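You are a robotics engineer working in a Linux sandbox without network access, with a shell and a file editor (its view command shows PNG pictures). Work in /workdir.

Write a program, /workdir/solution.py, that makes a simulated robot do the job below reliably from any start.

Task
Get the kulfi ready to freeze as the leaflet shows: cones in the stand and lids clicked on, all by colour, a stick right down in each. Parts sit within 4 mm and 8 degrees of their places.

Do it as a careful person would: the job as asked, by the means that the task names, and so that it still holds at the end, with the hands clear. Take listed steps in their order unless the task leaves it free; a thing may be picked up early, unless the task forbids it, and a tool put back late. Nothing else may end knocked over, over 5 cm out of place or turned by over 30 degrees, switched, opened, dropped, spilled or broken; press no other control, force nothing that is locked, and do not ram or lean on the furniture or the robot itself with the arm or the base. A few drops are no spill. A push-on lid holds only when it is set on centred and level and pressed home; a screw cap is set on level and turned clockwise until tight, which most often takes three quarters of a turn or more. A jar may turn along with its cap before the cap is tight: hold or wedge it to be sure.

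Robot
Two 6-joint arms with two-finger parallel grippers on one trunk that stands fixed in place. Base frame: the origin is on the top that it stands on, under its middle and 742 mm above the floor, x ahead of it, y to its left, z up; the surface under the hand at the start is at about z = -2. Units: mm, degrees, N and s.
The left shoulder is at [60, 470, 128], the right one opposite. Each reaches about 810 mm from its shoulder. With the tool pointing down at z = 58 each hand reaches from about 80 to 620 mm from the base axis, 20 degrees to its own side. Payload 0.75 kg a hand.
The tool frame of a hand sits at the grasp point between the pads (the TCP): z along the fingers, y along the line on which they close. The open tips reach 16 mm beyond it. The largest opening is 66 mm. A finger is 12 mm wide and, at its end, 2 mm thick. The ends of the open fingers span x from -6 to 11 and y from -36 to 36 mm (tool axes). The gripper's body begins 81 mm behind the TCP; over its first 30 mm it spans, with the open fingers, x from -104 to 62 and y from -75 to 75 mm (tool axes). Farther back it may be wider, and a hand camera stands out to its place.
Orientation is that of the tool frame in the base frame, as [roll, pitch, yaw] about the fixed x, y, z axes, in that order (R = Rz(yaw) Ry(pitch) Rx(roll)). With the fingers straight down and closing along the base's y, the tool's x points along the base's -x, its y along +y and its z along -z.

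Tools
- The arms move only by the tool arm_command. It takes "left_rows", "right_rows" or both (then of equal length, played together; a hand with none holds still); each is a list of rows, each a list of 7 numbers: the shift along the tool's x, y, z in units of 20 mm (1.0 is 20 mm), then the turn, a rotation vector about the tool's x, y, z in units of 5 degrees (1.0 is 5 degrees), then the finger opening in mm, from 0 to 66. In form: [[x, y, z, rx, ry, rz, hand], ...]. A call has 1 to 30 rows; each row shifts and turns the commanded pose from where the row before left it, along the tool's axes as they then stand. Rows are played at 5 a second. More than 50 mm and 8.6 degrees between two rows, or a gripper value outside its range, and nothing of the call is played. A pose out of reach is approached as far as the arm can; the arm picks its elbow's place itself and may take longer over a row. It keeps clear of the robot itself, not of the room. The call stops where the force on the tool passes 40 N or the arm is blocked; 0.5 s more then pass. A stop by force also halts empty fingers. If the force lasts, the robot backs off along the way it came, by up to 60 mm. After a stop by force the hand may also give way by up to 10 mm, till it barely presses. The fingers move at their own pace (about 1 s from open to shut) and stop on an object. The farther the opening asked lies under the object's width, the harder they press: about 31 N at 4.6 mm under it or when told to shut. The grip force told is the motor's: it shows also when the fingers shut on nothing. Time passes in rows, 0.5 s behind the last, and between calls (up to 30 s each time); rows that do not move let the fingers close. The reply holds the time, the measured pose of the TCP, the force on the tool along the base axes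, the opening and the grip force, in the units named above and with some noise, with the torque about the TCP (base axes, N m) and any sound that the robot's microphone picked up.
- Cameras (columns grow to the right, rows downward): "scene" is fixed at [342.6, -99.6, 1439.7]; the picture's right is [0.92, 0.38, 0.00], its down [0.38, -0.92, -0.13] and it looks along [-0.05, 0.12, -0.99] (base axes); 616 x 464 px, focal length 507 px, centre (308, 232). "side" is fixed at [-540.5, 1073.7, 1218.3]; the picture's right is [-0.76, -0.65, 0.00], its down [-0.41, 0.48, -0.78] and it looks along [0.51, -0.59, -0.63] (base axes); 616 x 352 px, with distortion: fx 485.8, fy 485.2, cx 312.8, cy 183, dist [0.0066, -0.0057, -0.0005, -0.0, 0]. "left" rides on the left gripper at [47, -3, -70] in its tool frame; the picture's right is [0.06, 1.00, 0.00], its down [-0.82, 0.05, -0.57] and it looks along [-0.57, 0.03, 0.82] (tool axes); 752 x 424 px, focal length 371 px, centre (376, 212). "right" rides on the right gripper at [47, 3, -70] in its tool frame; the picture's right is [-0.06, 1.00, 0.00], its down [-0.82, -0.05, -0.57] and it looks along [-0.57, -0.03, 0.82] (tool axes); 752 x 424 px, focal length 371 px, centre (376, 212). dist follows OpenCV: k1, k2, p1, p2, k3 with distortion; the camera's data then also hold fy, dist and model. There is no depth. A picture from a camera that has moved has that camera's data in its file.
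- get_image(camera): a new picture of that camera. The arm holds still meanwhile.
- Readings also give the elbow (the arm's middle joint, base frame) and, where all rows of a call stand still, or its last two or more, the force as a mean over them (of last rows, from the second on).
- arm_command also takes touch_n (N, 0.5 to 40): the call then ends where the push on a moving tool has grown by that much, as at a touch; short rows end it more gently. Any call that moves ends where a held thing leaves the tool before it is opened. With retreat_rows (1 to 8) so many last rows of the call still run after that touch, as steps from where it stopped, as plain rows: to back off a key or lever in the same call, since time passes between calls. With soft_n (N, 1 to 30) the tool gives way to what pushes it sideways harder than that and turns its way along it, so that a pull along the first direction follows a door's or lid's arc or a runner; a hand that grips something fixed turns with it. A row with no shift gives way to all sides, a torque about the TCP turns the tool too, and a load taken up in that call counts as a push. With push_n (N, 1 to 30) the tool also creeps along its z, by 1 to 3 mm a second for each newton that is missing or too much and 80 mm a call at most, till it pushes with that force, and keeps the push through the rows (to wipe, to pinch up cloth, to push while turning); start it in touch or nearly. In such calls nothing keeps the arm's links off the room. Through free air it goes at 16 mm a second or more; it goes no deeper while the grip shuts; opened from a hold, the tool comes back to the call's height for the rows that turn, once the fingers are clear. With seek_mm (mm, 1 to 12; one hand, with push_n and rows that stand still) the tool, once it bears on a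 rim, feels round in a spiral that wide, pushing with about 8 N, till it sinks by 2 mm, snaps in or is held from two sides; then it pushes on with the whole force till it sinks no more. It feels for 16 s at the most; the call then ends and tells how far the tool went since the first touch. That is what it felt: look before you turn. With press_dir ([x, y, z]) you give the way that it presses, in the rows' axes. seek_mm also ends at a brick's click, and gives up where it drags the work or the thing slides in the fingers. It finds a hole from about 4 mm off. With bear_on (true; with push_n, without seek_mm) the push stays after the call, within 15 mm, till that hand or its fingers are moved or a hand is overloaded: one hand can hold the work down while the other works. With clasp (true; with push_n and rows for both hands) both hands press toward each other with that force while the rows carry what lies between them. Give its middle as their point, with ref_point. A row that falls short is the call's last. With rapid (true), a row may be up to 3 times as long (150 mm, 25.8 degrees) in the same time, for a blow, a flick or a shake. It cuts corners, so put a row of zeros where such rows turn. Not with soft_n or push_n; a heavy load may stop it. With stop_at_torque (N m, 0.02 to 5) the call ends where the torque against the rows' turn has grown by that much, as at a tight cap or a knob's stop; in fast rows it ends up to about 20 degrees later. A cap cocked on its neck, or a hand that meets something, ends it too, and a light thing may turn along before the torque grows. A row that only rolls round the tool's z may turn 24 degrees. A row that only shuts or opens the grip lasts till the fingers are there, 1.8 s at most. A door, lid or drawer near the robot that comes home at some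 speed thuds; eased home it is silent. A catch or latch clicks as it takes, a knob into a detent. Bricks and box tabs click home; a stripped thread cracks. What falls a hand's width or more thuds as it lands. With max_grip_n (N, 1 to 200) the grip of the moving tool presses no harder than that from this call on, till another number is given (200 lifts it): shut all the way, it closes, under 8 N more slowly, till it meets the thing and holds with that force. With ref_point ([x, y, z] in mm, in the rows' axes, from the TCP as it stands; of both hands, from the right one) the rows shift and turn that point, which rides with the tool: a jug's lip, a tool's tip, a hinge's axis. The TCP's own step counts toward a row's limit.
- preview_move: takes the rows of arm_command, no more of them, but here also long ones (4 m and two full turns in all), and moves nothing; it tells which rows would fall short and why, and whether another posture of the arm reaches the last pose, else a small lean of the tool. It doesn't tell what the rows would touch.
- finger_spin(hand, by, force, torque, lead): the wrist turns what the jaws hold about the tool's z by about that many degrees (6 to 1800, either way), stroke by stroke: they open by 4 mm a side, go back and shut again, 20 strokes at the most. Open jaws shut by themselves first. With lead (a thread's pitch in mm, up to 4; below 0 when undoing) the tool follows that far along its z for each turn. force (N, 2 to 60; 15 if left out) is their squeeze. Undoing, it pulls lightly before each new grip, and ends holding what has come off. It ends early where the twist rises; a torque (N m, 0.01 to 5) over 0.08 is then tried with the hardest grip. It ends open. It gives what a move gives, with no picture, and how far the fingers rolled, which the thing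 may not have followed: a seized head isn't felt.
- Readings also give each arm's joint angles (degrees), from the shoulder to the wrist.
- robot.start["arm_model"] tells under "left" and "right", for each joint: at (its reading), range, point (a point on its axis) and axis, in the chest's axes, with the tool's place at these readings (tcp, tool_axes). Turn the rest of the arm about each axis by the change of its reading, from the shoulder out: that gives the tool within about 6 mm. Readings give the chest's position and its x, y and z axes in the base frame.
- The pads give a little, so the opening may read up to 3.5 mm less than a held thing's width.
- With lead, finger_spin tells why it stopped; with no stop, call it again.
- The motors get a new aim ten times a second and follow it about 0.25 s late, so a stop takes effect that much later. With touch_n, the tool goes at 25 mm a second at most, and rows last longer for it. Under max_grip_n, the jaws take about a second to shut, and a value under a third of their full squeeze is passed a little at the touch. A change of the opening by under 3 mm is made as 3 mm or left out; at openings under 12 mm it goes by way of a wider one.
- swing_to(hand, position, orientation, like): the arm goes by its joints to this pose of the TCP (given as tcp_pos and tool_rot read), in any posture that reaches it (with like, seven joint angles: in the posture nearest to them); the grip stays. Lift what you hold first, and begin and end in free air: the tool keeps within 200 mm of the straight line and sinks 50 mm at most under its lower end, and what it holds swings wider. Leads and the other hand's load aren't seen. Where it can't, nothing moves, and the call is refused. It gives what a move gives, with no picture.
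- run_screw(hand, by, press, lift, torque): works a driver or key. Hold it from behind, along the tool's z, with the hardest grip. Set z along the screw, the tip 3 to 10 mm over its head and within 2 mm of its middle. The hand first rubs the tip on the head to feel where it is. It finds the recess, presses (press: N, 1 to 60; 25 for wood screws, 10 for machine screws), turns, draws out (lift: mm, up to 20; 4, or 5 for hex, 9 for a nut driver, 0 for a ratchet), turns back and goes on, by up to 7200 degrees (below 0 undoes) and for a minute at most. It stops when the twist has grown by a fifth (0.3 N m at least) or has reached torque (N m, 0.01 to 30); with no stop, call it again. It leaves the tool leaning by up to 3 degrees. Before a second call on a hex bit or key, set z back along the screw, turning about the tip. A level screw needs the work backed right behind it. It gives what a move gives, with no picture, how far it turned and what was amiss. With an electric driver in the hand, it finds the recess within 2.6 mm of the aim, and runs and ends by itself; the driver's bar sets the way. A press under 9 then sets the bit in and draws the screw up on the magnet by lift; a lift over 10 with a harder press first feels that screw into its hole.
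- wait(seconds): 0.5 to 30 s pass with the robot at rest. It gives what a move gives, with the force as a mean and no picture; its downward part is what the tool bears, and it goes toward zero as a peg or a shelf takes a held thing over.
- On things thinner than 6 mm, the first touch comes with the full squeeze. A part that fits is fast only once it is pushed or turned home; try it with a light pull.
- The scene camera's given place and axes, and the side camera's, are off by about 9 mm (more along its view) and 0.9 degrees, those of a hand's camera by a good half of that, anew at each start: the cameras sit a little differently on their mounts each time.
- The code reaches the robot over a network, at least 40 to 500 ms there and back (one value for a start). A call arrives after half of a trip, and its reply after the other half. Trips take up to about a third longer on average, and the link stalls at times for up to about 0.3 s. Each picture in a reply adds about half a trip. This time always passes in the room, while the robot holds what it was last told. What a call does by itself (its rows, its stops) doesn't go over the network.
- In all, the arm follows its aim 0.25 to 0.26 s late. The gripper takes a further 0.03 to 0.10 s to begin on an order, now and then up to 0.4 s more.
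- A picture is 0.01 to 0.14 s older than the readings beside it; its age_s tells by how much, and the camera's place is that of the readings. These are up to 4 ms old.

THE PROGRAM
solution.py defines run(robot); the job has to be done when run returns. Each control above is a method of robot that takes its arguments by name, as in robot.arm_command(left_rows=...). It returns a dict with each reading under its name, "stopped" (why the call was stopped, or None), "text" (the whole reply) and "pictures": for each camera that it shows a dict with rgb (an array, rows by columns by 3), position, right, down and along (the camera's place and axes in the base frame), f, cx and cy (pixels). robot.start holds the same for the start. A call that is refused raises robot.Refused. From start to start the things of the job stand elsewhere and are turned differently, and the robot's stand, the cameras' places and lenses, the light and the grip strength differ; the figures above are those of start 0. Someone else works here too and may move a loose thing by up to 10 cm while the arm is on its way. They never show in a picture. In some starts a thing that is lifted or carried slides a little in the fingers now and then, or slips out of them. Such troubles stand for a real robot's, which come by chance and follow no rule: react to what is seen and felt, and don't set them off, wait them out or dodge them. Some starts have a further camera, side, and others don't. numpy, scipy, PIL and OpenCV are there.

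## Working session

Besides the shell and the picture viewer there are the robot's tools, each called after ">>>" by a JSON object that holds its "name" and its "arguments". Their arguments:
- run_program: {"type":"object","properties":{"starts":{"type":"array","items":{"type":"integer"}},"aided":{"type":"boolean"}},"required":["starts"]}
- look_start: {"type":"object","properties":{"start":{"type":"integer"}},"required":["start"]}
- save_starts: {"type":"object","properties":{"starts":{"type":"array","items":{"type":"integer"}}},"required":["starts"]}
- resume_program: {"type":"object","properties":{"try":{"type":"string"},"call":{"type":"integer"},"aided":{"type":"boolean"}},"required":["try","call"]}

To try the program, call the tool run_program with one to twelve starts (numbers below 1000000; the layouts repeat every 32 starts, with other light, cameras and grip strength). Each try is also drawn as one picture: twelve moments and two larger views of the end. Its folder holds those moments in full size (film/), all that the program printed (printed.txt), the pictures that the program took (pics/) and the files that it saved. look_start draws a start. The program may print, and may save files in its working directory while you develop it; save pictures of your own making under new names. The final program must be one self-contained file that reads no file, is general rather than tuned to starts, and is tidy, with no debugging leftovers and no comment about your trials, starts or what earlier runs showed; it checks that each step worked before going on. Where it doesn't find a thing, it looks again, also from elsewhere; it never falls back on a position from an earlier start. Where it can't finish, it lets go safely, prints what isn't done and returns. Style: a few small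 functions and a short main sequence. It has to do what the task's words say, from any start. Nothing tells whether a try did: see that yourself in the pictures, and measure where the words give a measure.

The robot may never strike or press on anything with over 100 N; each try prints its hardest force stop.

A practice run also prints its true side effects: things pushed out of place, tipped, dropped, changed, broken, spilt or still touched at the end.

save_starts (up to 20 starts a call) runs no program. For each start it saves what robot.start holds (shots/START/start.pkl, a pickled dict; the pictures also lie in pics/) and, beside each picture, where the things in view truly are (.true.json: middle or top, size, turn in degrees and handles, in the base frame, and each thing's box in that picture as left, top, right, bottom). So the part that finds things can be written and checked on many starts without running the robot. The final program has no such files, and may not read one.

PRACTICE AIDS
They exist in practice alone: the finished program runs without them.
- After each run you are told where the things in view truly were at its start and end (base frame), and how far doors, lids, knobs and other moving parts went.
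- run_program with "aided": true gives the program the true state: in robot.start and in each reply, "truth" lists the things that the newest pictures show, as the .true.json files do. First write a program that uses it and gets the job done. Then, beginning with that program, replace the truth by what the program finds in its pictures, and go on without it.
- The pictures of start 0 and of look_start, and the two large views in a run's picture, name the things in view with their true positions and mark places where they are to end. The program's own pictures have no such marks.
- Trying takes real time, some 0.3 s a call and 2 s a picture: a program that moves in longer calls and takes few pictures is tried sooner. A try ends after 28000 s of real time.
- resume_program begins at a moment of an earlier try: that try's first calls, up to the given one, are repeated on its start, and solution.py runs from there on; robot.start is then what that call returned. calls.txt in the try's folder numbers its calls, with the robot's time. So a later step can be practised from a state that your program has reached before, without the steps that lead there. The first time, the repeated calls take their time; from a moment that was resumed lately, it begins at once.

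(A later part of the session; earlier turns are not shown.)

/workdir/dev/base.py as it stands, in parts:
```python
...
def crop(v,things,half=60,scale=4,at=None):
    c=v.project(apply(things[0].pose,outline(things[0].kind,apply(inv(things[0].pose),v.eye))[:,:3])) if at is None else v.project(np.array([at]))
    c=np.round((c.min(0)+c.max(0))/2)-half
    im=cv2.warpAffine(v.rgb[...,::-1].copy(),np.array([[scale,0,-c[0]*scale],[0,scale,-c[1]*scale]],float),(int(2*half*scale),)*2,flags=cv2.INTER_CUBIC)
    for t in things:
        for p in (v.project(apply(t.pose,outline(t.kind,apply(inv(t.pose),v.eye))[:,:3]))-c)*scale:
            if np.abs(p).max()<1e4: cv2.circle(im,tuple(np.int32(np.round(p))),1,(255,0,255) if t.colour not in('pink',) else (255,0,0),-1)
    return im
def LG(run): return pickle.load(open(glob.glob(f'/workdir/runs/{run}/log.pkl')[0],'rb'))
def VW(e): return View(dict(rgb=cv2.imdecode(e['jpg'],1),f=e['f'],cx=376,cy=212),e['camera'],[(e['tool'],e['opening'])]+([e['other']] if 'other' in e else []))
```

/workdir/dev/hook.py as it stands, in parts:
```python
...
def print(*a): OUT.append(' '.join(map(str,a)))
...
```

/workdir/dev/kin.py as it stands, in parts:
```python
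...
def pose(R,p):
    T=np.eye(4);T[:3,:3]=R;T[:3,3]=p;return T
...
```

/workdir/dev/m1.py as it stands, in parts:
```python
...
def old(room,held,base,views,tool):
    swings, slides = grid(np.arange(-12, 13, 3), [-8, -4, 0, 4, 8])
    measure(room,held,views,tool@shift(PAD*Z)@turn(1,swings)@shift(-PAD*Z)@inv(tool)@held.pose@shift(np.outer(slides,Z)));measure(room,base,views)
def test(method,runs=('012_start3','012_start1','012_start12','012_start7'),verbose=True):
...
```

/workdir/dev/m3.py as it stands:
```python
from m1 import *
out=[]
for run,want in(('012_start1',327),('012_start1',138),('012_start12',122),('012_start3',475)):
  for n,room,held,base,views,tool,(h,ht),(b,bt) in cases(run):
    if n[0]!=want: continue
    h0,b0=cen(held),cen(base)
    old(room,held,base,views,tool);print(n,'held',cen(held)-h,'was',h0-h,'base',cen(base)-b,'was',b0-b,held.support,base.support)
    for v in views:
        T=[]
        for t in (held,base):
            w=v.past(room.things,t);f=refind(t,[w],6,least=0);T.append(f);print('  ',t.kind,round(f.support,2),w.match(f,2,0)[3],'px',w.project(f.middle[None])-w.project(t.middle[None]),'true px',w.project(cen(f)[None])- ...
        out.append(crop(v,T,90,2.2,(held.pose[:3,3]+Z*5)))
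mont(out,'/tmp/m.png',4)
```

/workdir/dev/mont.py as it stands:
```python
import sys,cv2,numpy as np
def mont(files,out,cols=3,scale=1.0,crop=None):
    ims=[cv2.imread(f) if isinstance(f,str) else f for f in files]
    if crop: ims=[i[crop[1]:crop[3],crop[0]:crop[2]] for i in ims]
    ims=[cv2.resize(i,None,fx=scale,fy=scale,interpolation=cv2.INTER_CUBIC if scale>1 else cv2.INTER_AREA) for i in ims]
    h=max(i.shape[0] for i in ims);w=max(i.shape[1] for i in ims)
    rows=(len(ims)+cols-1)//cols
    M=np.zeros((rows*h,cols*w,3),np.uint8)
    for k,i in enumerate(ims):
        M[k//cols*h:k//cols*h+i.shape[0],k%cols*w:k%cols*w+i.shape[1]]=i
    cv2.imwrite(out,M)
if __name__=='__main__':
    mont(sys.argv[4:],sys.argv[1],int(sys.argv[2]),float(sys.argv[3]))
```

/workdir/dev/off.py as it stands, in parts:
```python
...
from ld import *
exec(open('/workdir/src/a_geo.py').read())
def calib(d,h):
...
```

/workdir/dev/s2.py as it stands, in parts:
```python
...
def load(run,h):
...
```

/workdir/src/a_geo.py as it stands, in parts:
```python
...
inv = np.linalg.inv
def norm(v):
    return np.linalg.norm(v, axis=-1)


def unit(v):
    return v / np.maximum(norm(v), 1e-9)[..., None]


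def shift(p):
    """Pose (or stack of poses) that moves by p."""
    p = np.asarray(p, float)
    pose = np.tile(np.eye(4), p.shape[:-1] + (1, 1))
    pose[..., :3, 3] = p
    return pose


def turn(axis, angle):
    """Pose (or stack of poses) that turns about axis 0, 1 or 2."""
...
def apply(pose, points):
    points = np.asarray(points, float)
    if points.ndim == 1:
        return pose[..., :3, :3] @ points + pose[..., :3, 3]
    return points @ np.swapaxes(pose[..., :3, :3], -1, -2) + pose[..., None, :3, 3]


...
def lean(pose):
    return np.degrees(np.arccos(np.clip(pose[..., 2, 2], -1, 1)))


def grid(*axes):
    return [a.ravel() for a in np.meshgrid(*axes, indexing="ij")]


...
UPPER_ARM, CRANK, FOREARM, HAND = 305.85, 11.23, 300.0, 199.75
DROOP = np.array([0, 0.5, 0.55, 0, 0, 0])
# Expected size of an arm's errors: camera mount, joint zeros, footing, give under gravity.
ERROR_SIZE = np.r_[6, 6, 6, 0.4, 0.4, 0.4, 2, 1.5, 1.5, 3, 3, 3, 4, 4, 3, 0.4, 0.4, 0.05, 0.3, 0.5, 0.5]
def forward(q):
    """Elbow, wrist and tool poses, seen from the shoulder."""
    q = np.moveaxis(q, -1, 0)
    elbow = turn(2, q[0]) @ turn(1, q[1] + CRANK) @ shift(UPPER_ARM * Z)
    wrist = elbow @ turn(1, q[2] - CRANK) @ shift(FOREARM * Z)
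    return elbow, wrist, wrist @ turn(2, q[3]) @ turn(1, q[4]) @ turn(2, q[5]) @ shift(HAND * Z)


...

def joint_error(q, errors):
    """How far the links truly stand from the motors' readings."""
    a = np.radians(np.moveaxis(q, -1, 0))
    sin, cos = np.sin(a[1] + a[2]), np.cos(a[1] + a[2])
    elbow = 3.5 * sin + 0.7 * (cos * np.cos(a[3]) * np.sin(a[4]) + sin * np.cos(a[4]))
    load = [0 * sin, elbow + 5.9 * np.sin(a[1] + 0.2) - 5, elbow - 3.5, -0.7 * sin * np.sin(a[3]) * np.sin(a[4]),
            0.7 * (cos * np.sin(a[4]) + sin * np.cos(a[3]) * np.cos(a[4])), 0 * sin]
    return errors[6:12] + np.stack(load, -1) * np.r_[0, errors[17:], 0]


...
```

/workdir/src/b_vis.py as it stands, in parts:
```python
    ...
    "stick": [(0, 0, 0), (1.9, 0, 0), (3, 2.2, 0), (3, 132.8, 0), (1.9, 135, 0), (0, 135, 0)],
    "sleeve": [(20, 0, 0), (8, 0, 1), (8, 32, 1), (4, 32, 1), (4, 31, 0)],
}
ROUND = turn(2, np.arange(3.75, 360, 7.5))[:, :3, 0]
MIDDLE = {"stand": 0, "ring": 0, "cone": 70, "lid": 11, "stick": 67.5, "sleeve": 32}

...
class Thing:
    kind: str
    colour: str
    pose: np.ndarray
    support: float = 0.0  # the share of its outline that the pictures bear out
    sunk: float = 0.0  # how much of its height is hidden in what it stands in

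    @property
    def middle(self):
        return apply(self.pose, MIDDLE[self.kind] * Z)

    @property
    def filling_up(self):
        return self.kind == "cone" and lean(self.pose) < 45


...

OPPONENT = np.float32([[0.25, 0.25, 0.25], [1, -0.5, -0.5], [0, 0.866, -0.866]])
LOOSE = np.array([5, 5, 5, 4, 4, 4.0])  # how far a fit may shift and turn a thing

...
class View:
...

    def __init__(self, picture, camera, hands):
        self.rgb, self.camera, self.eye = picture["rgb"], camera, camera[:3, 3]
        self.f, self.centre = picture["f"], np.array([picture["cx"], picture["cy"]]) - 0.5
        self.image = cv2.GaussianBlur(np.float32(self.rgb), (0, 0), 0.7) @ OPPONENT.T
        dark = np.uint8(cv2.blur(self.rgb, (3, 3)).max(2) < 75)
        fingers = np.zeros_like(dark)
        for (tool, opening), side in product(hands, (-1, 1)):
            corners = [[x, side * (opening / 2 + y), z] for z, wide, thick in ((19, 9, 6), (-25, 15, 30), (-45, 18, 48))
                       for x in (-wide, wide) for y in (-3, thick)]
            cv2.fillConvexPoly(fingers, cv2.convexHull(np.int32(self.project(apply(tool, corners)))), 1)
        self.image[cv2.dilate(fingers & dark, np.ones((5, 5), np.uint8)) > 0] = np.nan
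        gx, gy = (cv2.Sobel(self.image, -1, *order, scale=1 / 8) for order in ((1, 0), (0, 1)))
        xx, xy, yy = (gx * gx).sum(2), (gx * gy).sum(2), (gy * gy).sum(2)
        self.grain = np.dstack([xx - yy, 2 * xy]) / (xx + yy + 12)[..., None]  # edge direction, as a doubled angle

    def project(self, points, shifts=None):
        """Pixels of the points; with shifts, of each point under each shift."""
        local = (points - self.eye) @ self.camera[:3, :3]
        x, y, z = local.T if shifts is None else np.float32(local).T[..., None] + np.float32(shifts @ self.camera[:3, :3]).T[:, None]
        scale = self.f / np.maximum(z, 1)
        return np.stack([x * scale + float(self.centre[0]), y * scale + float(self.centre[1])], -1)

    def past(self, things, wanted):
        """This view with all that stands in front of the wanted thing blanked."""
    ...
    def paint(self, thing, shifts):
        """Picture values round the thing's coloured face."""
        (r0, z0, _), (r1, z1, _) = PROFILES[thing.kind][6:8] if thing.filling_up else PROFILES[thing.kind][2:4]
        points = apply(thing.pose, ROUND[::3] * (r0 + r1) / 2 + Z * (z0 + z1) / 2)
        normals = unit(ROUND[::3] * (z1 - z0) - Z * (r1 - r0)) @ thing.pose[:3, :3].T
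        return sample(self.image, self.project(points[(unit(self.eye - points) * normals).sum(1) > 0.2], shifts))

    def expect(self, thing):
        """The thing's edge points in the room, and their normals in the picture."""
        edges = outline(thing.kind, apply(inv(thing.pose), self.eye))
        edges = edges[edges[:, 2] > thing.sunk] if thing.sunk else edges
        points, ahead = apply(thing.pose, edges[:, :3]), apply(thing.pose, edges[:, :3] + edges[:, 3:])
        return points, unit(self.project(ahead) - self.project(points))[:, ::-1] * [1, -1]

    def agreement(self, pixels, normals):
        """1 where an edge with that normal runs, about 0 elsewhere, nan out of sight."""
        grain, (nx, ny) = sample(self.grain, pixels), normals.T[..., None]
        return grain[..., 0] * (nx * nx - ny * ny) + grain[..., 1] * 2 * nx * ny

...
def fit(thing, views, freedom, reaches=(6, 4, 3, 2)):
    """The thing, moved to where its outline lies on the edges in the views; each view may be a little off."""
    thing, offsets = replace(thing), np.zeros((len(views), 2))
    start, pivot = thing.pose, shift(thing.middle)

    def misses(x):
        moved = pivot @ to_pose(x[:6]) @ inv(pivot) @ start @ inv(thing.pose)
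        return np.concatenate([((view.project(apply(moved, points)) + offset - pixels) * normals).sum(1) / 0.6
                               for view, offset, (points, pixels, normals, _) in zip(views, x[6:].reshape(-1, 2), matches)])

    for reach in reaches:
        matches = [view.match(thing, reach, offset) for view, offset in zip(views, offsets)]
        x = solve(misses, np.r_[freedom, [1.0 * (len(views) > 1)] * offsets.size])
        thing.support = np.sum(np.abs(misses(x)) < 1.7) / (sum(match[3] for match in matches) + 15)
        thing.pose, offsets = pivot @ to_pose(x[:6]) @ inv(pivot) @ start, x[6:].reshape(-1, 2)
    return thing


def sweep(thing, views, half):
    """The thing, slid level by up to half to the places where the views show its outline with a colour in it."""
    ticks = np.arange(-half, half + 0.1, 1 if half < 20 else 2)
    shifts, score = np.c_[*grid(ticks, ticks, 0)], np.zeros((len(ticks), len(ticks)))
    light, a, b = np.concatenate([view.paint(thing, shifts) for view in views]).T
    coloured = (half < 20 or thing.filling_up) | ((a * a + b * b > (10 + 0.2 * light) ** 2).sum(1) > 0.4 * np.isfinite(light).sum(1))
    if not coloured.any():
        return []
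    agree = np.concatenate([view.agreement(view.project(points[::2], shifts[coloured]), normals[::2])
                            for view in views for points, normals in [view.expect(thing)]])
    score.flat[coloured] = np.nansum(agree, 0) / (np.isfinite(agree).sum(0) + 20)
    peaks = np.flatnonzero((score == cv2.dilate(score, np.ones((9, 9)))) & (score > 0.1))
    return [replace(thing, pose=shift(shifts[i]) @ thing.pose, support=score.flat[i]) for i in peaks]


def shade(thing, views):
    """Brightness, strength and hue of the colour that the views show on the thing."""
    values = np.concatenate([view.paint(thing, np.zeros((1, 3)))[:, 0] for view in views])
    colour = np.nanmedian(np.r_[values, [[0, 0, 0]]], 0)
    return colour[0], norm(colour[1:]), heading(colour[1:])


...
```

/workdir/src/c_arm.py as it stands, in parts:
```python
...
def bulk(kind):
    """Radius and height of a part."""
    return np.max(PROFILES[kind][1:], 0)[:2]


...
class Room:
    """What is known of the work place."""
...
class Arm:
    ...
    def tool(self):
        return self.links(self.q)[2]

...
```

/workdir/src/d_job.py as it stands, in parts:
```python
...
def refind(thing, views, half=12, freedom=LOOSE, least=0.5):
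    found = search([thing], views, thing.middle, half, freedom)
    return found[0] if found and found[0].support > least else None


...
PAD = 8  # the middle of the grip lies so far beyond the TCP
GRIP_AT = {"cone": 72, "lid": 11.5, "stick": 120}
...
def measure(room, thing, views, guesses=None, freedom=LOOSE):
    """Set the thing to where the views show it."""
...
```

View /tmp/m.png

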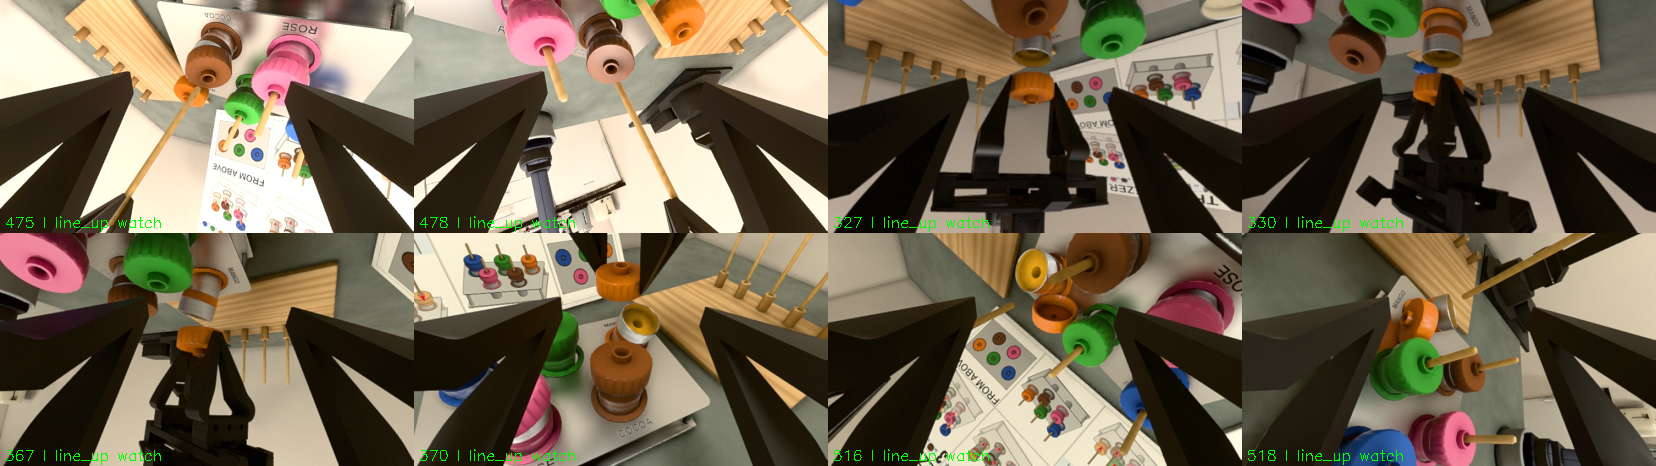

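```bash
cd /workdir/dev && sed -i 's/^    old(room,held,base,views,tool);print/    try: old(room,held,base,views,tool)\n    except Trouble: pass\n    print/; s/f=refind(t,\[w\],6,least=0);/f=refind(t,[w],6,least=0) or t;/' m3.py && OMP_NUM_THREADS=1 python m3.py | tail -5
```

```text
(475, 478) held [-0.32 -0.72 -0.97] was [-0.63 -2.25  0.23] base [-1.39 -3.15 -5.34] was [-1.39 -3.15 -5.34] 0.9186602870813397 0.0
   stick 0.89 96 px [[-0.88  2.12]] true px [[-1.14 -0.37]]
   lid 0.55 142 px [[3.72 7.64]] true px [[ 2.59 -0.91]]
   stick 0.84 98 px [[-1.74 -0.9 ]] true px [[-1.81 -2.92]]
   lid 0.56 142 px [[-2.8   2.98]] true px [[-2.34 -2.85]]
```

View /tmp/m.png

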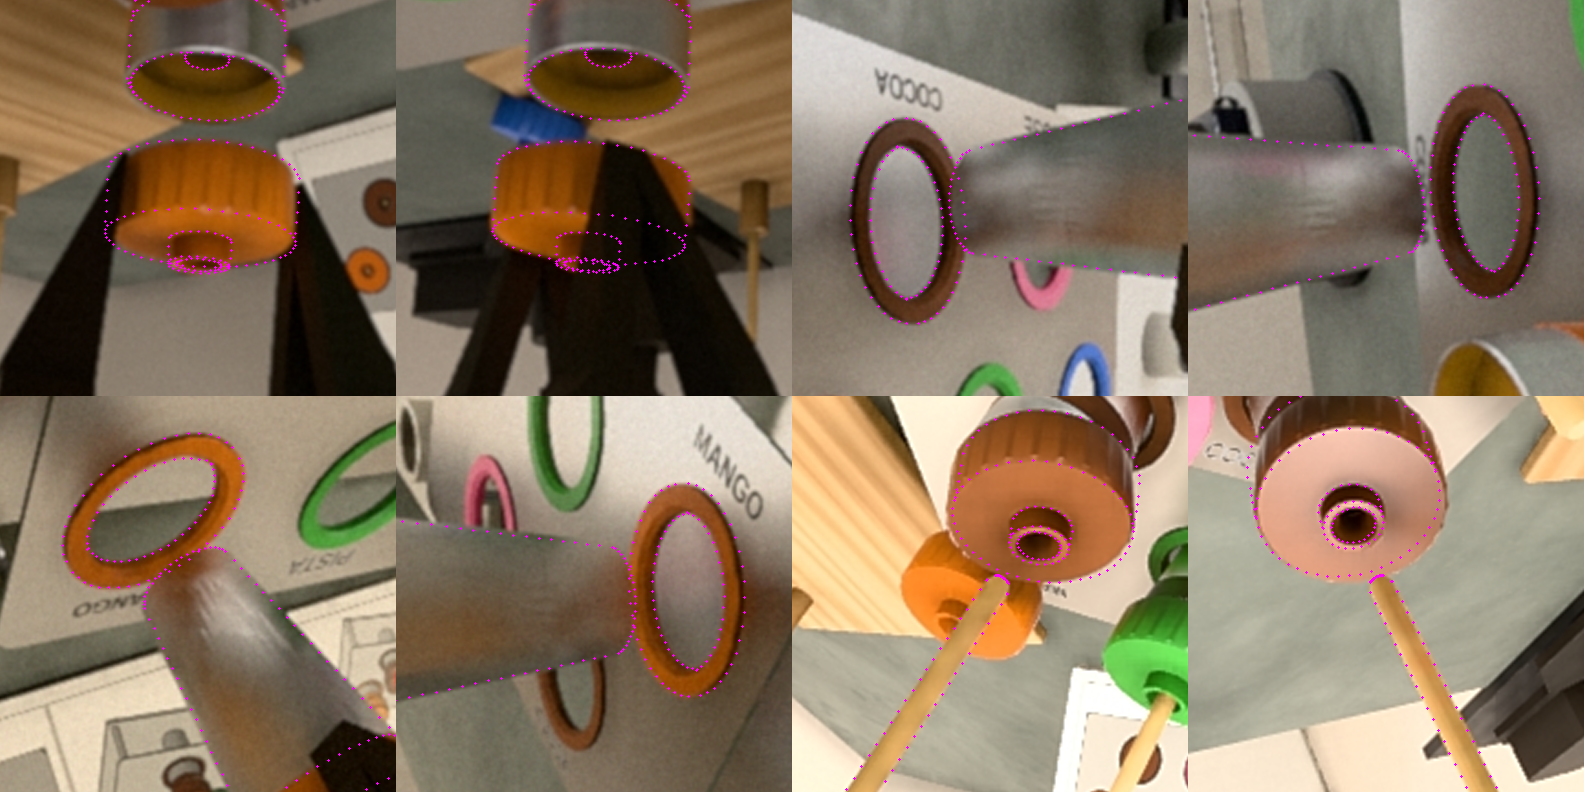

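```bash
cd /workdir && python - <<'E'
s=open('src/b_vis.py').read()
s=s.replace('''            cv2.fillConvexPoly(fingers, cv2.convexHull(np.int32(self.project(apply(tool, corners)))), 1)
        self.image[cv2.dilate(fingers & dark, np.ones((5, 5), np.uint8)) > 0] = np.nan''','''            if side * unit(apply(inv(tool), self.eye))[1] > MASK:
                cv2.fillConvexPoly(fingers, cv2.convexHull(np.int32(self.project(apply(tool, corners)))), 1)
        self.image[cv2.dilate(fingers & dark, np.ones((DIL, DIL), np.uint8)) > 0] = np.nan''').replace("OPPONENT =","MASK, DIL = -0.2, 5\nOPPONENT =")
open('src/b_vis.py','w').write(s)
E
cd dev && cat > m4.py <<'E'
from m1 import *
import base as B
def reg(room,held,base,views,tool):
    for v in views:
        f=refind(base,[v.past(room.things,base)],9,np.array([2,2,2,3,3,3]),0.3)
        if f:
            off=base.middle-f.middle;ray=unit(f.middle-v.eye);v.eye+=off-ray*(off@ray)
    old(room,held,base,views,tool)
def reg2(room,held,base,views,tool):
    measure(room,base,views)
    for v in views:
        f=refind(base,[v.past(room.things,base)],5,np.array([2,2,2,1,1,1]),0.3)
        if f:
            off=base.middle-f.middle;ray=unit(f.middle-v.eye);v.eye+=off-ray*(off@ray)
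    old(room,held,base,views,tool)
B.MASK,B.DIL=float(sys.argv[2]),int(sys.argv[3])
test(globals()[sys.argv[1]],verbose=False)
E
export OMP_NUM_THREADS=1; (python m4.py old -0.2 3 > /tmp/o1 & python m4.py reg -0.2 3 > /tmp/o2; wait; python m4.py reg 0.2 3 > /tmp/o3 & python m4.py reg -2 5 > /tmp/o4; wait); for i in 1 2 3 4; do echo == $i; grep -v -E "\((403|436|224|367|516)," /tmp/o$i; done
```

```text
== 1
012_start3 (475, 478) the brown lid isn't where it should be
start1 (138, 140) cone [-2.3  2.3 -3.8] 0.46 0.92 tilt 4.7/1 0.2/0 
start1 (184, 187) cone [-1.   1.9 -2.4] 0.64 0.88 tilt 1.9/1 0.2/0 
start1 (327, 330) lid [-3.1 -2.8 -0.4] 0.58 0.69 tilt 1.0/0 0.6/0 
start12 (122, 125) cone [-0.5  2.2 -1.2] 0.66 0.88 tilt 1.1/1 0.1/0 
start12 (280, 282) lid [-7.4 -2.2 -3.2] 0.56 0.79 tilt 1.6/0 0.9/0 
start12 (335, 338) lid [ 0.8 -1.9 -0.1] 0.69 0.85 tilt 2.2/0 9.7/9 
cone 17 rms [0.81 2.6  2.55 1.02] mean [-0.16  1.25 -0.93  0.32  0.62  0.87] min [0.44 0.69]
lid 14 rms [2.26 1.37 0.99 1.21] mean [-0.4  -0.97 -0.29  0.71  0.7   0.81] min [0.56 0.69]
stick 10 rms [0.69 0.65 1.12 0.45] mean [-0.14  0.01 -0.77  0.06  0.89  0.74] min [0.84 0.43]
time 23
== 2
start1 (138, 140) cone [-0.1  3.2  0. ] 0.47 0.92 tilt 4.3/1 0.1/0 
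start1 (327, 330) lid [-3.3 -1.9 -0.6] 0.62 0.67 tilt 1.0/0 0.5/0 
start12 (122, 125) cone [-0.5  2.1 -1.1] 0.58 0.87 tilt 1.4/1 0.1/0 
start12 (148, 151) cone [-4.7  0.6  1. ] 0.40 0.92 tilt 4.8/2 0.1/0 
start12 (311, 313) lid [ 3.3  1.3 -1.1] 0.65 0.74 tilt 0.2/1 0.3/0 
cone 17 rms [1.4  1.37 1.37 1.46] mean [-0.29  0.81 -0.85  0.69  0.6   0.88] min [0.4 0.8]
lid 14 rms [1.38 1.09 0.7  1.15] mean [ 0.34 -0.44 -0.29  0.68  0.68  0.8 ] min [0.58 0.67]
stick 11 rms [0.58 0.52 2.27 0.4 ] mean [-0.3  -0.03 -1.    0.08  0.88  0.76] min [0.71 0.68]
time 26
== 3
start3 (115, 118) cone [ 2.   0.9 -1.6] 0.46 0.86 tilt 1.1/1 0.2/0 
start1 (138, 140) cone [-2.3  2.3 -3.8] 0.47 0.92 tilt 4.7/1 0.1/0 
start1 (327, 330) lid [-3.3 -1.9 -0.6] 0.62 0.67 tilt 1.0/0 0.5/0 
start12 (311, 313) lid [ 3.3  1.3 -1.1] 0.65 0.74 tilt 0.2/1 0.3/0 
start7 (120, 123) cone [-4.4  7.5 -2.7] 0.44 0.78 tilt 3.7/2 0.4/0 
cone 17 rms [1.44 2.55 1.72 1.25] mean [-0.24  1.32 -1.46  0.47  0.59  0.88] min [0.43 0.78]
lid 14 rms [1.38 1.09 0.7  1.15] mean [ 0.34 -0.44 -0.29  0.68  0.68  0.8 ] min [0.58 0.67]
stick 11 rms [0.57 0.5  2.42 0.41] mean [-0.14  0.13 -0.78  0.06  0.81  0.76] min [0.58 0.68]
time 32
== 4
start3 (164, 167) cone [ 2.4 -0.  -1. ] 0.63 0.90 tilt 1.1/1 0.2/0 
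start3 (194, 197) cone [-1.1  1.7 -2.5] 0.75 0.82 tilt 0.5/1 0.3/0 
start1 (138, 140) cone [-1.6  1.7 -2.5] 0.56 0.93 tilt 1.4/1 0.1/0 
start1 (184, 187) cone [-0.5  2.  -1.6] 0.60 0.88 tilt 2.6/1 0.2/0 
start1 (327, 330) lid [-3.1 -1.8 -0.6] 0.58 0.67 tilt 0.9/0 0.5/0 
start12 (122, 125) cone [-0.5  2.  -1. ] 0.62 0.87 tilt 1.2/1 0.1/0 
start12 (148, 151) cone [-2.2  1.8 -1.9] 0.47 0.91 tilt 6.5/2 0.2/0 
start12 (199, 202) cone [ 2.8 -3.6  2.1] 0.56 0.90 tilt 4.5/0 0.2/0 
start12 (311, 313) lid [ 4.   1.6 -1.5] 0.70 0.74 tilt 0.7/1 0.3/0 
cone 17 rms [1.26 2.12 1.51 1.66] mean [-0.05  1.08 -1.11  0.55  0.63  0.88] min [0.47 0.78]
lid 14 rms [1.55 0.98 0.75 1.51] mean [ 0.52 -0.39 -0.32  0.88  0.71  0.8 ] min [0.58 0.67]
stick 11 rms [0.48 0.48 0.89 0.39] mean [-0.24 -0.03 -0.52  0.06  0.9   0.76] min [0.87 0.68]
time 33
```

```bash
cd /workdir/dev && sed -n 1,64p x2.py | cut -c1-220 | grep -n -E "look|def " ; python - <<'E'
from base import *
for run in('009_start3','010_start12','011_start3','011_start0'):
    L,F=LG(run);print(run,[(e['n'],e['h'][0],round(e['opening'])) for e in L if 'jpg' in e and e['opening']<49 and e['opening']!=30])
E
```

```text
1:def tr(t):
5:def pick(a,t):
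10:    a.travel(a.joints(T@shift(-60*Z)));f=refind(t,[a.look()],12,np.r_[5,5,2,3,3,3] if t.kind!='stick' else np.r_[5,5,1,.3,.3,0])
18:            a.grip(0,max_grip_n=n);a.grip(0);v=a.look();x=TRUTH[t.colour+' kulfi cone'];print('   pivot',n,a.width,a.reply[a.hand+'_grasp_force'],x['tilt'],x['centre'])
23:def put(a,t,below):
29:    a.go_best(a.joints(shift(20*Z)@H@shift([[0,65,0],[0,-65,0]])),0);v=a.look();f=refind(t,[v],10,LOOSE,.2)
36:    a.slide(shift(10*Z)@H,14);a.slide(H);a.slide(H);a.look()
45:    a.slide(a.tool@shift(-60*Z));v=a.look();f=refind(t,[v],10,LOOSE,.3);say('  done',tr(t),f and (round(f.support,2),(f.middle-t.middle).round(1)))
47:def run(robot):
009_start3 []
010_start12 []
011_start3 [(163, 'l', 38), (166, 'l', 38), (169, 'l', 38), (172, 'l', 38), (175, 'l', 38), (179, 'l', 38), (192, 'l', 38), (196, 'l', 38), (209, 'l', 39), (213, 'l', 39), (227, 'l', 39), (231, 'l', 39), (244, 'l', 39), (248, 'l', 39), (263, 'r', 44), (267, 'r', 48)]
011_start0 []
```

```bash
cd /workdir/dev && python show.py 011_start3 175 192 196 227 263 267 s.7
```

```text
(no output)
```

View /tmp/m.png

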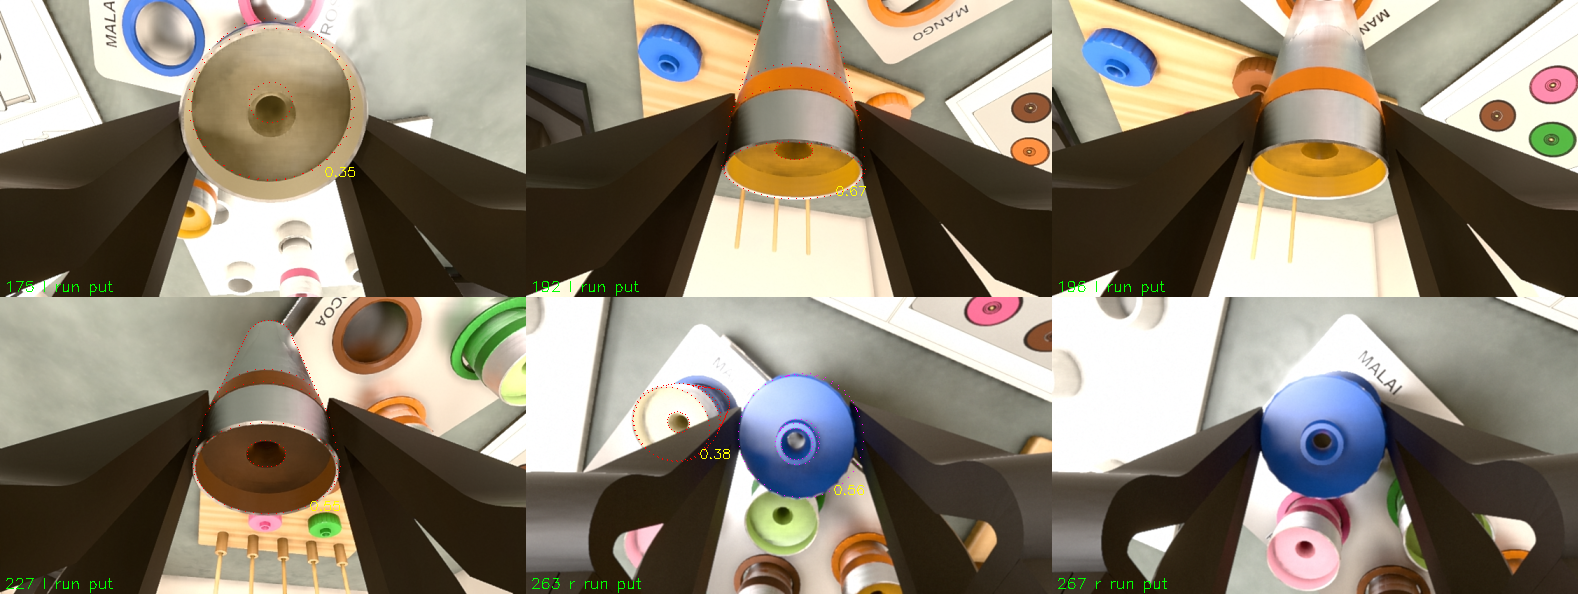

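```bash
cd /workdir && cp src_old/b_vis.py /tmp/b_old.py && python - <<'E'
s=open('src/b_vis.py').read()
s=s.replace('''            if side * unit(apply(inv(tool), self.eye))[1] > MASK:
                cv2.fillConvexPoly(''','''            cv2.fillConvexPoly(''').replace("MASK, DIL = -0.2, 5\n","").replace("(DIL, DIL)","(5, 5)")
s=s.replace('''    def __init__(self, picture, camera, hands):
        self.rgb, self.camera, self.eye = picture["rgb"], camera, camera[:3, 3]
        self.f, self.centre = picture["f"], np.array([picture["cx"], picture["cy"]]) - 0.5
''','''    def __init__(self, picture, camera, hands, zoom=1):
        self.rgb = cv2.resize(picture["rgb"], None, fx=zoom, fy=zoom, interpolation=cv2.INTER_AREA)
        self.camera, self.eye = camera, camera[:3, 3]
        self.f, self.centre = picture["f"] * zoom, np.array([picture["cx"], picture["cy"]]) * zoom - 0.5
''')
open('src/b_vis.py','w').write(s)
s=open('dev/base.py').read()
s=s.replace("def VW(e): return","def VW(e,zoom=None): return").replace("""cx=376,cy=212),e['camera'],[(e['tool'],e['opening'])]+([e['other']] if 'other' in e else []))""","""cx=376,cy=212),e['camera'],[(e['tool'],e['opening'])]+([e['other']] if 'other' in e else []),zoom or e.get('zoom',1))""")
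open('dev/base.py','w').write(s)
E
cd dev && cat > m5.py <<'E'
from base import *
L,F=LG('011_start3');out=[]
for e in L:
    if 'jpg' in e and e['n'] in(175,179,192,196,209,213,227,231,244,248,263,267):
        v=VW(e,.5);k='cone' if e['h']=='left' else 'lid';p=apply(e['tool'],8*Z);t=Thing(k,None,shift(p-GRIP_AT[k]*Z));tool=e['tool'];room=Room()
        swings, slides = grid(np.arange(-20, 21, 4), [-8, -4, 0, 4, 8]);t0=time.time()
        measure(room,t,[v],tool@shift(PAD*Z)@turn(1,swings)@shift(-PAD*Z)@inv(tool)@t.pose@shift(np.outer(slides,Z)))
        h=inv(tool)@t.pose;x=min([x for x in e['r']['truth'] if x['name'].endswith(k)],key=lambda x:norm(x['centre']-p))
        print(e['n'],k,round(t.support,2),'pinch',apply(h,GRIP_AT[k]*Z),'axis',np.degrees(np.arcsin(h[:2,2])),'lean',lean(t.pose).round(1),x['tilt'],x['centre']-apply(t.pose,Z*bulk(k)[1]/2),round(time.time()-t0,1))
        if e['n'] in(175,192,227,263): out.append(crop(v,[t],75,2.6))
mont(out,'/tmp/m.png',4)
E
python m5.py
```

```text
175 cone 0.71 pinch [11.81  0.18  0.11] axis [11.1  -1.81] lean 7.5 5 [5.17 2.98 0.98] 0.3
179 cone 0.76 pinch [12.02 -0.27 -0.76] axis [9.19 2.43] lean 5.6 4 [2.59 4.96 0.13] 0.3
192 cone 0.9 pinch [-2.37  0.26  8.72] axis [-25.82  -0.49] lean 0.9 1 [4.59 3.51 0.37] 0.4
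196 cone 0.86 pinch [-2.37  0.24  8.74] axis [-25.85  -0.44] lean 0.5 0 [4.   4.15 0.76] 0.4
209 cone 0.85 pinch [-0.04 -0.13  7.23] axis [16.22 -1.21] lean 3.2 2 [3.34 4.31 1.27] 0.3
213 cone 0.87 pinch [ 0.07 -0.08  7.1 ] axis [15.85 -1.6 ] lean 1.5 1 [3.36 4.76 1.02] 0.3
227 cone 0.86 pinch [-3.77 -0.34  5.49] axis [-9.84 -0.94] lean 1.1 1 [3.83 3.93 1.11] 0.4
231 cone 0.85 pinch [-3.72 -0.33  5.43] axis [-9.81 -0.94] lean 0.7 1 [2.99 4.2  1.11] 0.3
244 cone 0.77 pinch [-0.98  0.22  5.3 ] axis [ 1.5  -0.62] lean 1.3 1 [2.87 5.11 0.  ] 0.3
248 cone 0.7 pinch [-1.19  0.39  5.49] axis [3.7  1.51] lean 3.4 2 [ 1.77  6.51 -0.3 ] 0.3
263 lid 0.81 pinch [-1.98 -0.17  7.26] axis [20.19 -2.89] lean 1.0 1 [2.49 4.38 1.82] 0.2
267 lid 0.88 pinch [-0.23 -0.29  4.61] axis [19.29 -2.11] lean 5.2 6 [ 1.69  4.26 -0.53] 0.2
```

View /tmp/m.png

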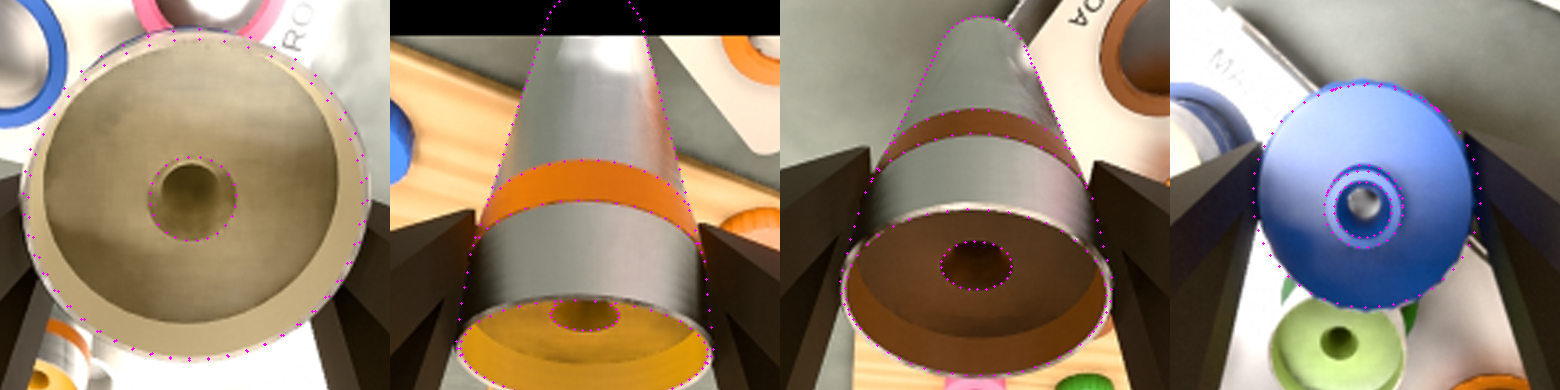

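```bash
cd /workdir && python - <<'E'
s=open('src/a_geo.py').read()
s=s.replace("DROOP = np.array([0, 0.5, 0.55, 0, 0, 0])\n","""FRICTION = np.array([0.15, 0.55, 0.39, 0.16, 0.2, 0.18])  # how far short of its command each joint stops
SAG = np.array([0, 0.2, 0.09, 0.6, 0.3, 0])  # degrees for each N m of the arm's weight
STIFFNESS = np.array([43, 265, 227, 78, 37, 10])  # N m for each radian
""")
s=s[:s.index("def joint_error")]+'''def load(q):
    """The torque of the arm's weight on each joint."""
    a = np.radians(np.moveaxis(q, -1, 0))
    sin, cos = np.sin(a[1] + a[2]), np.cos(a[1] + a[2])
    elbow = 3.5 * sin + 0.7 * (cos * np.cos(a[3]) * np.sin(a[4]) + sin * np.cos(a[4]))
    return np.stack([0 * sin, elbow + 5.9 * np.sin(a[1] + 0.2), elbow, -0.7 * sin * np.sin(a[3]) * np.sin(a[4]),
                     0.7 * (cos * np.sin(a[4]) + sin * np.cos(a[3]) * np.cos(a[4])), 0 * sin], -1)


def joint_error(q, errors):
    """How far the links truly stand from the motors' readings."""
    return errors[6:12] + (load(q) - [0, 5, 3.5, 0, 0, 0]) * np.r_[0, errors[17:], 0]


def command(q, ways=0):
    """What to command for the joints to reach these readings, each coming in its way (-1 to 1)."""
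    torque = load(q)
    return q + ways * (FRICTION + np.abs(torque) * [0, 0.09, 0, 0, 0, 0]) - SAG * torque


def pressing(q, force):
    """What to add to a command for the tool to press down with that force."""
    levers = (forward(q + np.eye(6) * np.degrees(1e-3))[2] - forward(q)[2])[:, 2, 3]
    return np.degrees(-force * levers / STIFFNESS)
'''
open('src/a_geo.py','w').write(s)

s=open('src/b_vis.py').read()
s=s.replace('"stick": 67.5, "sleeve": 32}','"stick": 110}').replace('''    "sleeve": [(20, 0, 0), (8, 0, 1), (8, 32, 1), (4, 32, 1), (4, 31, 0)],\n''','')
s=s.replace('''    sunk: float = 0.0  # how much of its height is hidden in what it stands in
''','''    sunk: float = 0.0  # how much of its height is hidden in what it stands in
    clicked: bool = False
    done: bool = False
''')
s=s.replace('''    start, pivot = thing.pose, shift(thing.middle)
''','''    start, pivot = thing.pose, thing.pose @ shift(MIDDLE[thing.kind] * Z)
''').replace("# how far a fit may shift and turn a thing","# how far a fit may shift and turn a thing, in its own axes")
a=s.index("    shifts, score = np.c_");b=s.index("def shade")
s=s[:a]+'''    shifts, (score, count) = np.c_[*grid(ticks, ticks, 0)], np.zeros((2, len(ticks), len(ticks)))
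    light, a, b = np.concatenate([view.paint(thing, shifts) for view in views]).T
    coloured = (half < 20 or thing.filling_up) | ((a * a + b * b > (10 + 0.2 * light) ** 2).sum(1) > 0.4 * np.isfinite(light).sum(1))
    for view in views if coloured.any() else ():
        (points, normals), part = view.expect(thing), np.zeros_like(score)
        agree = view.agreement(view.project(points[::2], shifts[coloured]), normals[::2])
        part.flat[coloured] = np.nansum(agree, 0)
        count.flat[coloured] += np.isfinite(agree).sum(0)
        score += 0.3 * part + 0.7 * cv2.dilate(part, np.ones((3, 3)))
    score /= count + 20
    peaks = np.flatnonzero((score == cv2.dilate(score * coloured.reshape(score.shape), np.ones((9, 9)))) & (score > 0.1))
    return [replace(thing, pose=shift(shifts[i]) @ thing.pose, support=score.flat[i]) for i in peaks]


'''+s[b:]
s=s.replace('''    score /= count + 20
    peaks = np.flatnonzero((score == cv2.dilate(score * coloured.reshape(score.shape), np.ones((9, 9)))) & (score > 0.1))''','''    score *= (count > 0) / (count + 20)
    peaks = np.flatnonzero((score == cv2.dilate(score, np.ones((9, 9)))) & (score > 0.1))''')
open('src/b_vis.py','w').write(s)
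E
cd dev && cat > m6.py <<'E'
from m1 import *
def new(room,held,base,views,tool):
    swings, slides = grid(np.arange(-12, 13, 3), [-8, -4, 0, 4, 8])
    measure(room,held,views,tool@shift(PAD*Z)@turn(1,swings)@shift(-PAD*Z)@inv(tool)@held.pose@shift(np.outer(slides,Z)));measure(room,base,views,base.pose@shift(np.outer([-6,-3,0,3,6],Z)))
test(new,verbose=False)
E
OMP_NUM_THREADS=1 python m6.py | grep -v -E "\((403|436|224|367|516),"; cat t4.py t7.py | cut -c1-200
```

```text
start1 (138, 140) cone [-1.5  1.6 -2.1] 0.57 0.93 tilt 1.8/1 0.1/0 
start1 (184, 187) cone [-0.6  1.9 -2.5] 0.67 0.89 tilt 1.9/1 0.3/0 
start1 (327, 330) lid [-2.6 -3.2 -0.5] 0.55 0.70 tilt 2.2/0 0.5/0 
start12 (122, 125) cone [-0.6  2.  -1.3] 0.62 0.87 tilt 1.2/1 0.0/0 
start12 (148, 151) cone [ 0.5  2.2 -1.3] 0.50 0.92 tilt 2.0/2 0.1/0 
start12 (199, 202) cone [ 0.9 -1.9 -0.3] 0.60 0.93 tilt 0.4/0 0.2/0 
start12 (311, 313) lid [ 2.  -0.1 -0.9] 0.80 0.81 tilt 0.2/1 0.5/0 
start12 (335, 338) lid [ 0.5 -2.1 -0.1] 0.71 0.86 tilt 1.3/0 9.8/9 
cone 17 rms [0.79 2.64 1.86 2.89] mean [-0.08  1.16 -1.07  0.76  0.64  0.88] min [0.44 0.69]
lid 15 rms [1.01 1.23 1.13 1.46] mean [ 0.28 -0.82 -0.41  0.85  0.73  0.79] min [0.55 0.38]
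stick 11 rms [0.52 0.54 1.36 0.46] mean [-0.34 -0.07 -1.   -0.03  0.88  0.78] min [0.73 0.71]
time 34
from base import *
import kin,pnp0
R={};bad=[]
for run in RUNS:
    A=lv(run);st=[t for t in A[0]['truth'] if t['name']=='kulfi stand'][0];S=tpose(st)
    for h in('left','right'):
        L=[];t0=time.time()
        for e in A:
            if e['tag']!='stand' or e['h']!=h: continue
            v=View(e['pic'],pnp0.camT(e['pic']),kin.read_pose(e['r'],h),e['opening'])
            s=find_stand(v,S[:3,3],70)
            if s is None: L.append('--');bad.append(v.rgb[...,::-1]);continue
            d=to_step(inv(S)@e['camera']@inv(v.camera)@s.pose)
            L.append(f'{s.support:.2f}/{norm(d[:3]):.1f}/{norm(d[3:]):.1f}')
            R.setdefault((run,h),[]).append((e,inv(v.camera)@s.pose,s.support))
        print(run,h,round(time.time()-t0),*L)
pickle.dump(R,open('/workdir/dev/st.pkl','wb'))
if bad: mont(bad[:12],'/tmp/m.png',3,.6)
from base import *
def rests(kind,table):
    flat=[shift((table+z)*Z) for z in (10,0)]
    if kind=='cone': flat+=list(shift((table+12.2)*Z)@turn(2,np.arange(0,360,12))@turn(1,84.5))
    if kind=='lid': flat+=list(shift((table+8)*Z)@turn(2,np.arange(0,360,60))@turn(1,18))
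    return [Thing(kind,None,p) for p in flat] if kind!='stick' else [Thing(kind,None,flat[0],sunk=32)]
for run in sys.argv[1:]:
    if run<'010':
        P=[e for e in lv(run) if e['tag']=='survey'];tr=P[0]['truth'];W=np.eye(4);mk=V;table=[t for t in tr if 'stand' in t['name']][0]['foot_top_z'][0]
    else:
        L,_=LG(run);P=[e for e in L if 'jpg' in e and e['where'][-2:]==['run','look_at']];mk=VW
        tr={(t['name'],tuple(t['centre'])):t for e in L for t in e['r'].get('truth',[])}.values()
        W=P[0]['stand']@inv(tpose([t for t in tr if 'stand' in t['name']][0]));table=P[0]['stand'][2,3]-54
    for kind,h in(('cone','left'),('lid','right'),('stick','right')):
        vs=[mk(e) for e in P if e['h']==h]
        t0=time.time();F=search(rests(kind,table),vs,np.array([330,260 if h=='left' else -300,0]),250)
        def err(f):
            return min((norm(apply(f.pose,Z*bulk(kind)[1]/2)-apply(W,t['centre'])),t['name'][:2],t['tilt']) for t in tr if t['name'].endswith(kind))
        G=sorted([f for f in F if err(f)[0]<14],key=lambda f:err(f)[1]);B=[f for f in F if err(f)[0]>=14]
        print(run[2:3]+run[9:],kind,round(time.time()-t0),*[f'|{f.support:.2f}'+(f' {err(f)[1]}{"_"*int(lean(f.pose)>10)}'+' %.0f,%.0f'%shade(f,vs) if kind!='stick' else '') for f in G],' BAD',*[f'{f.
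```

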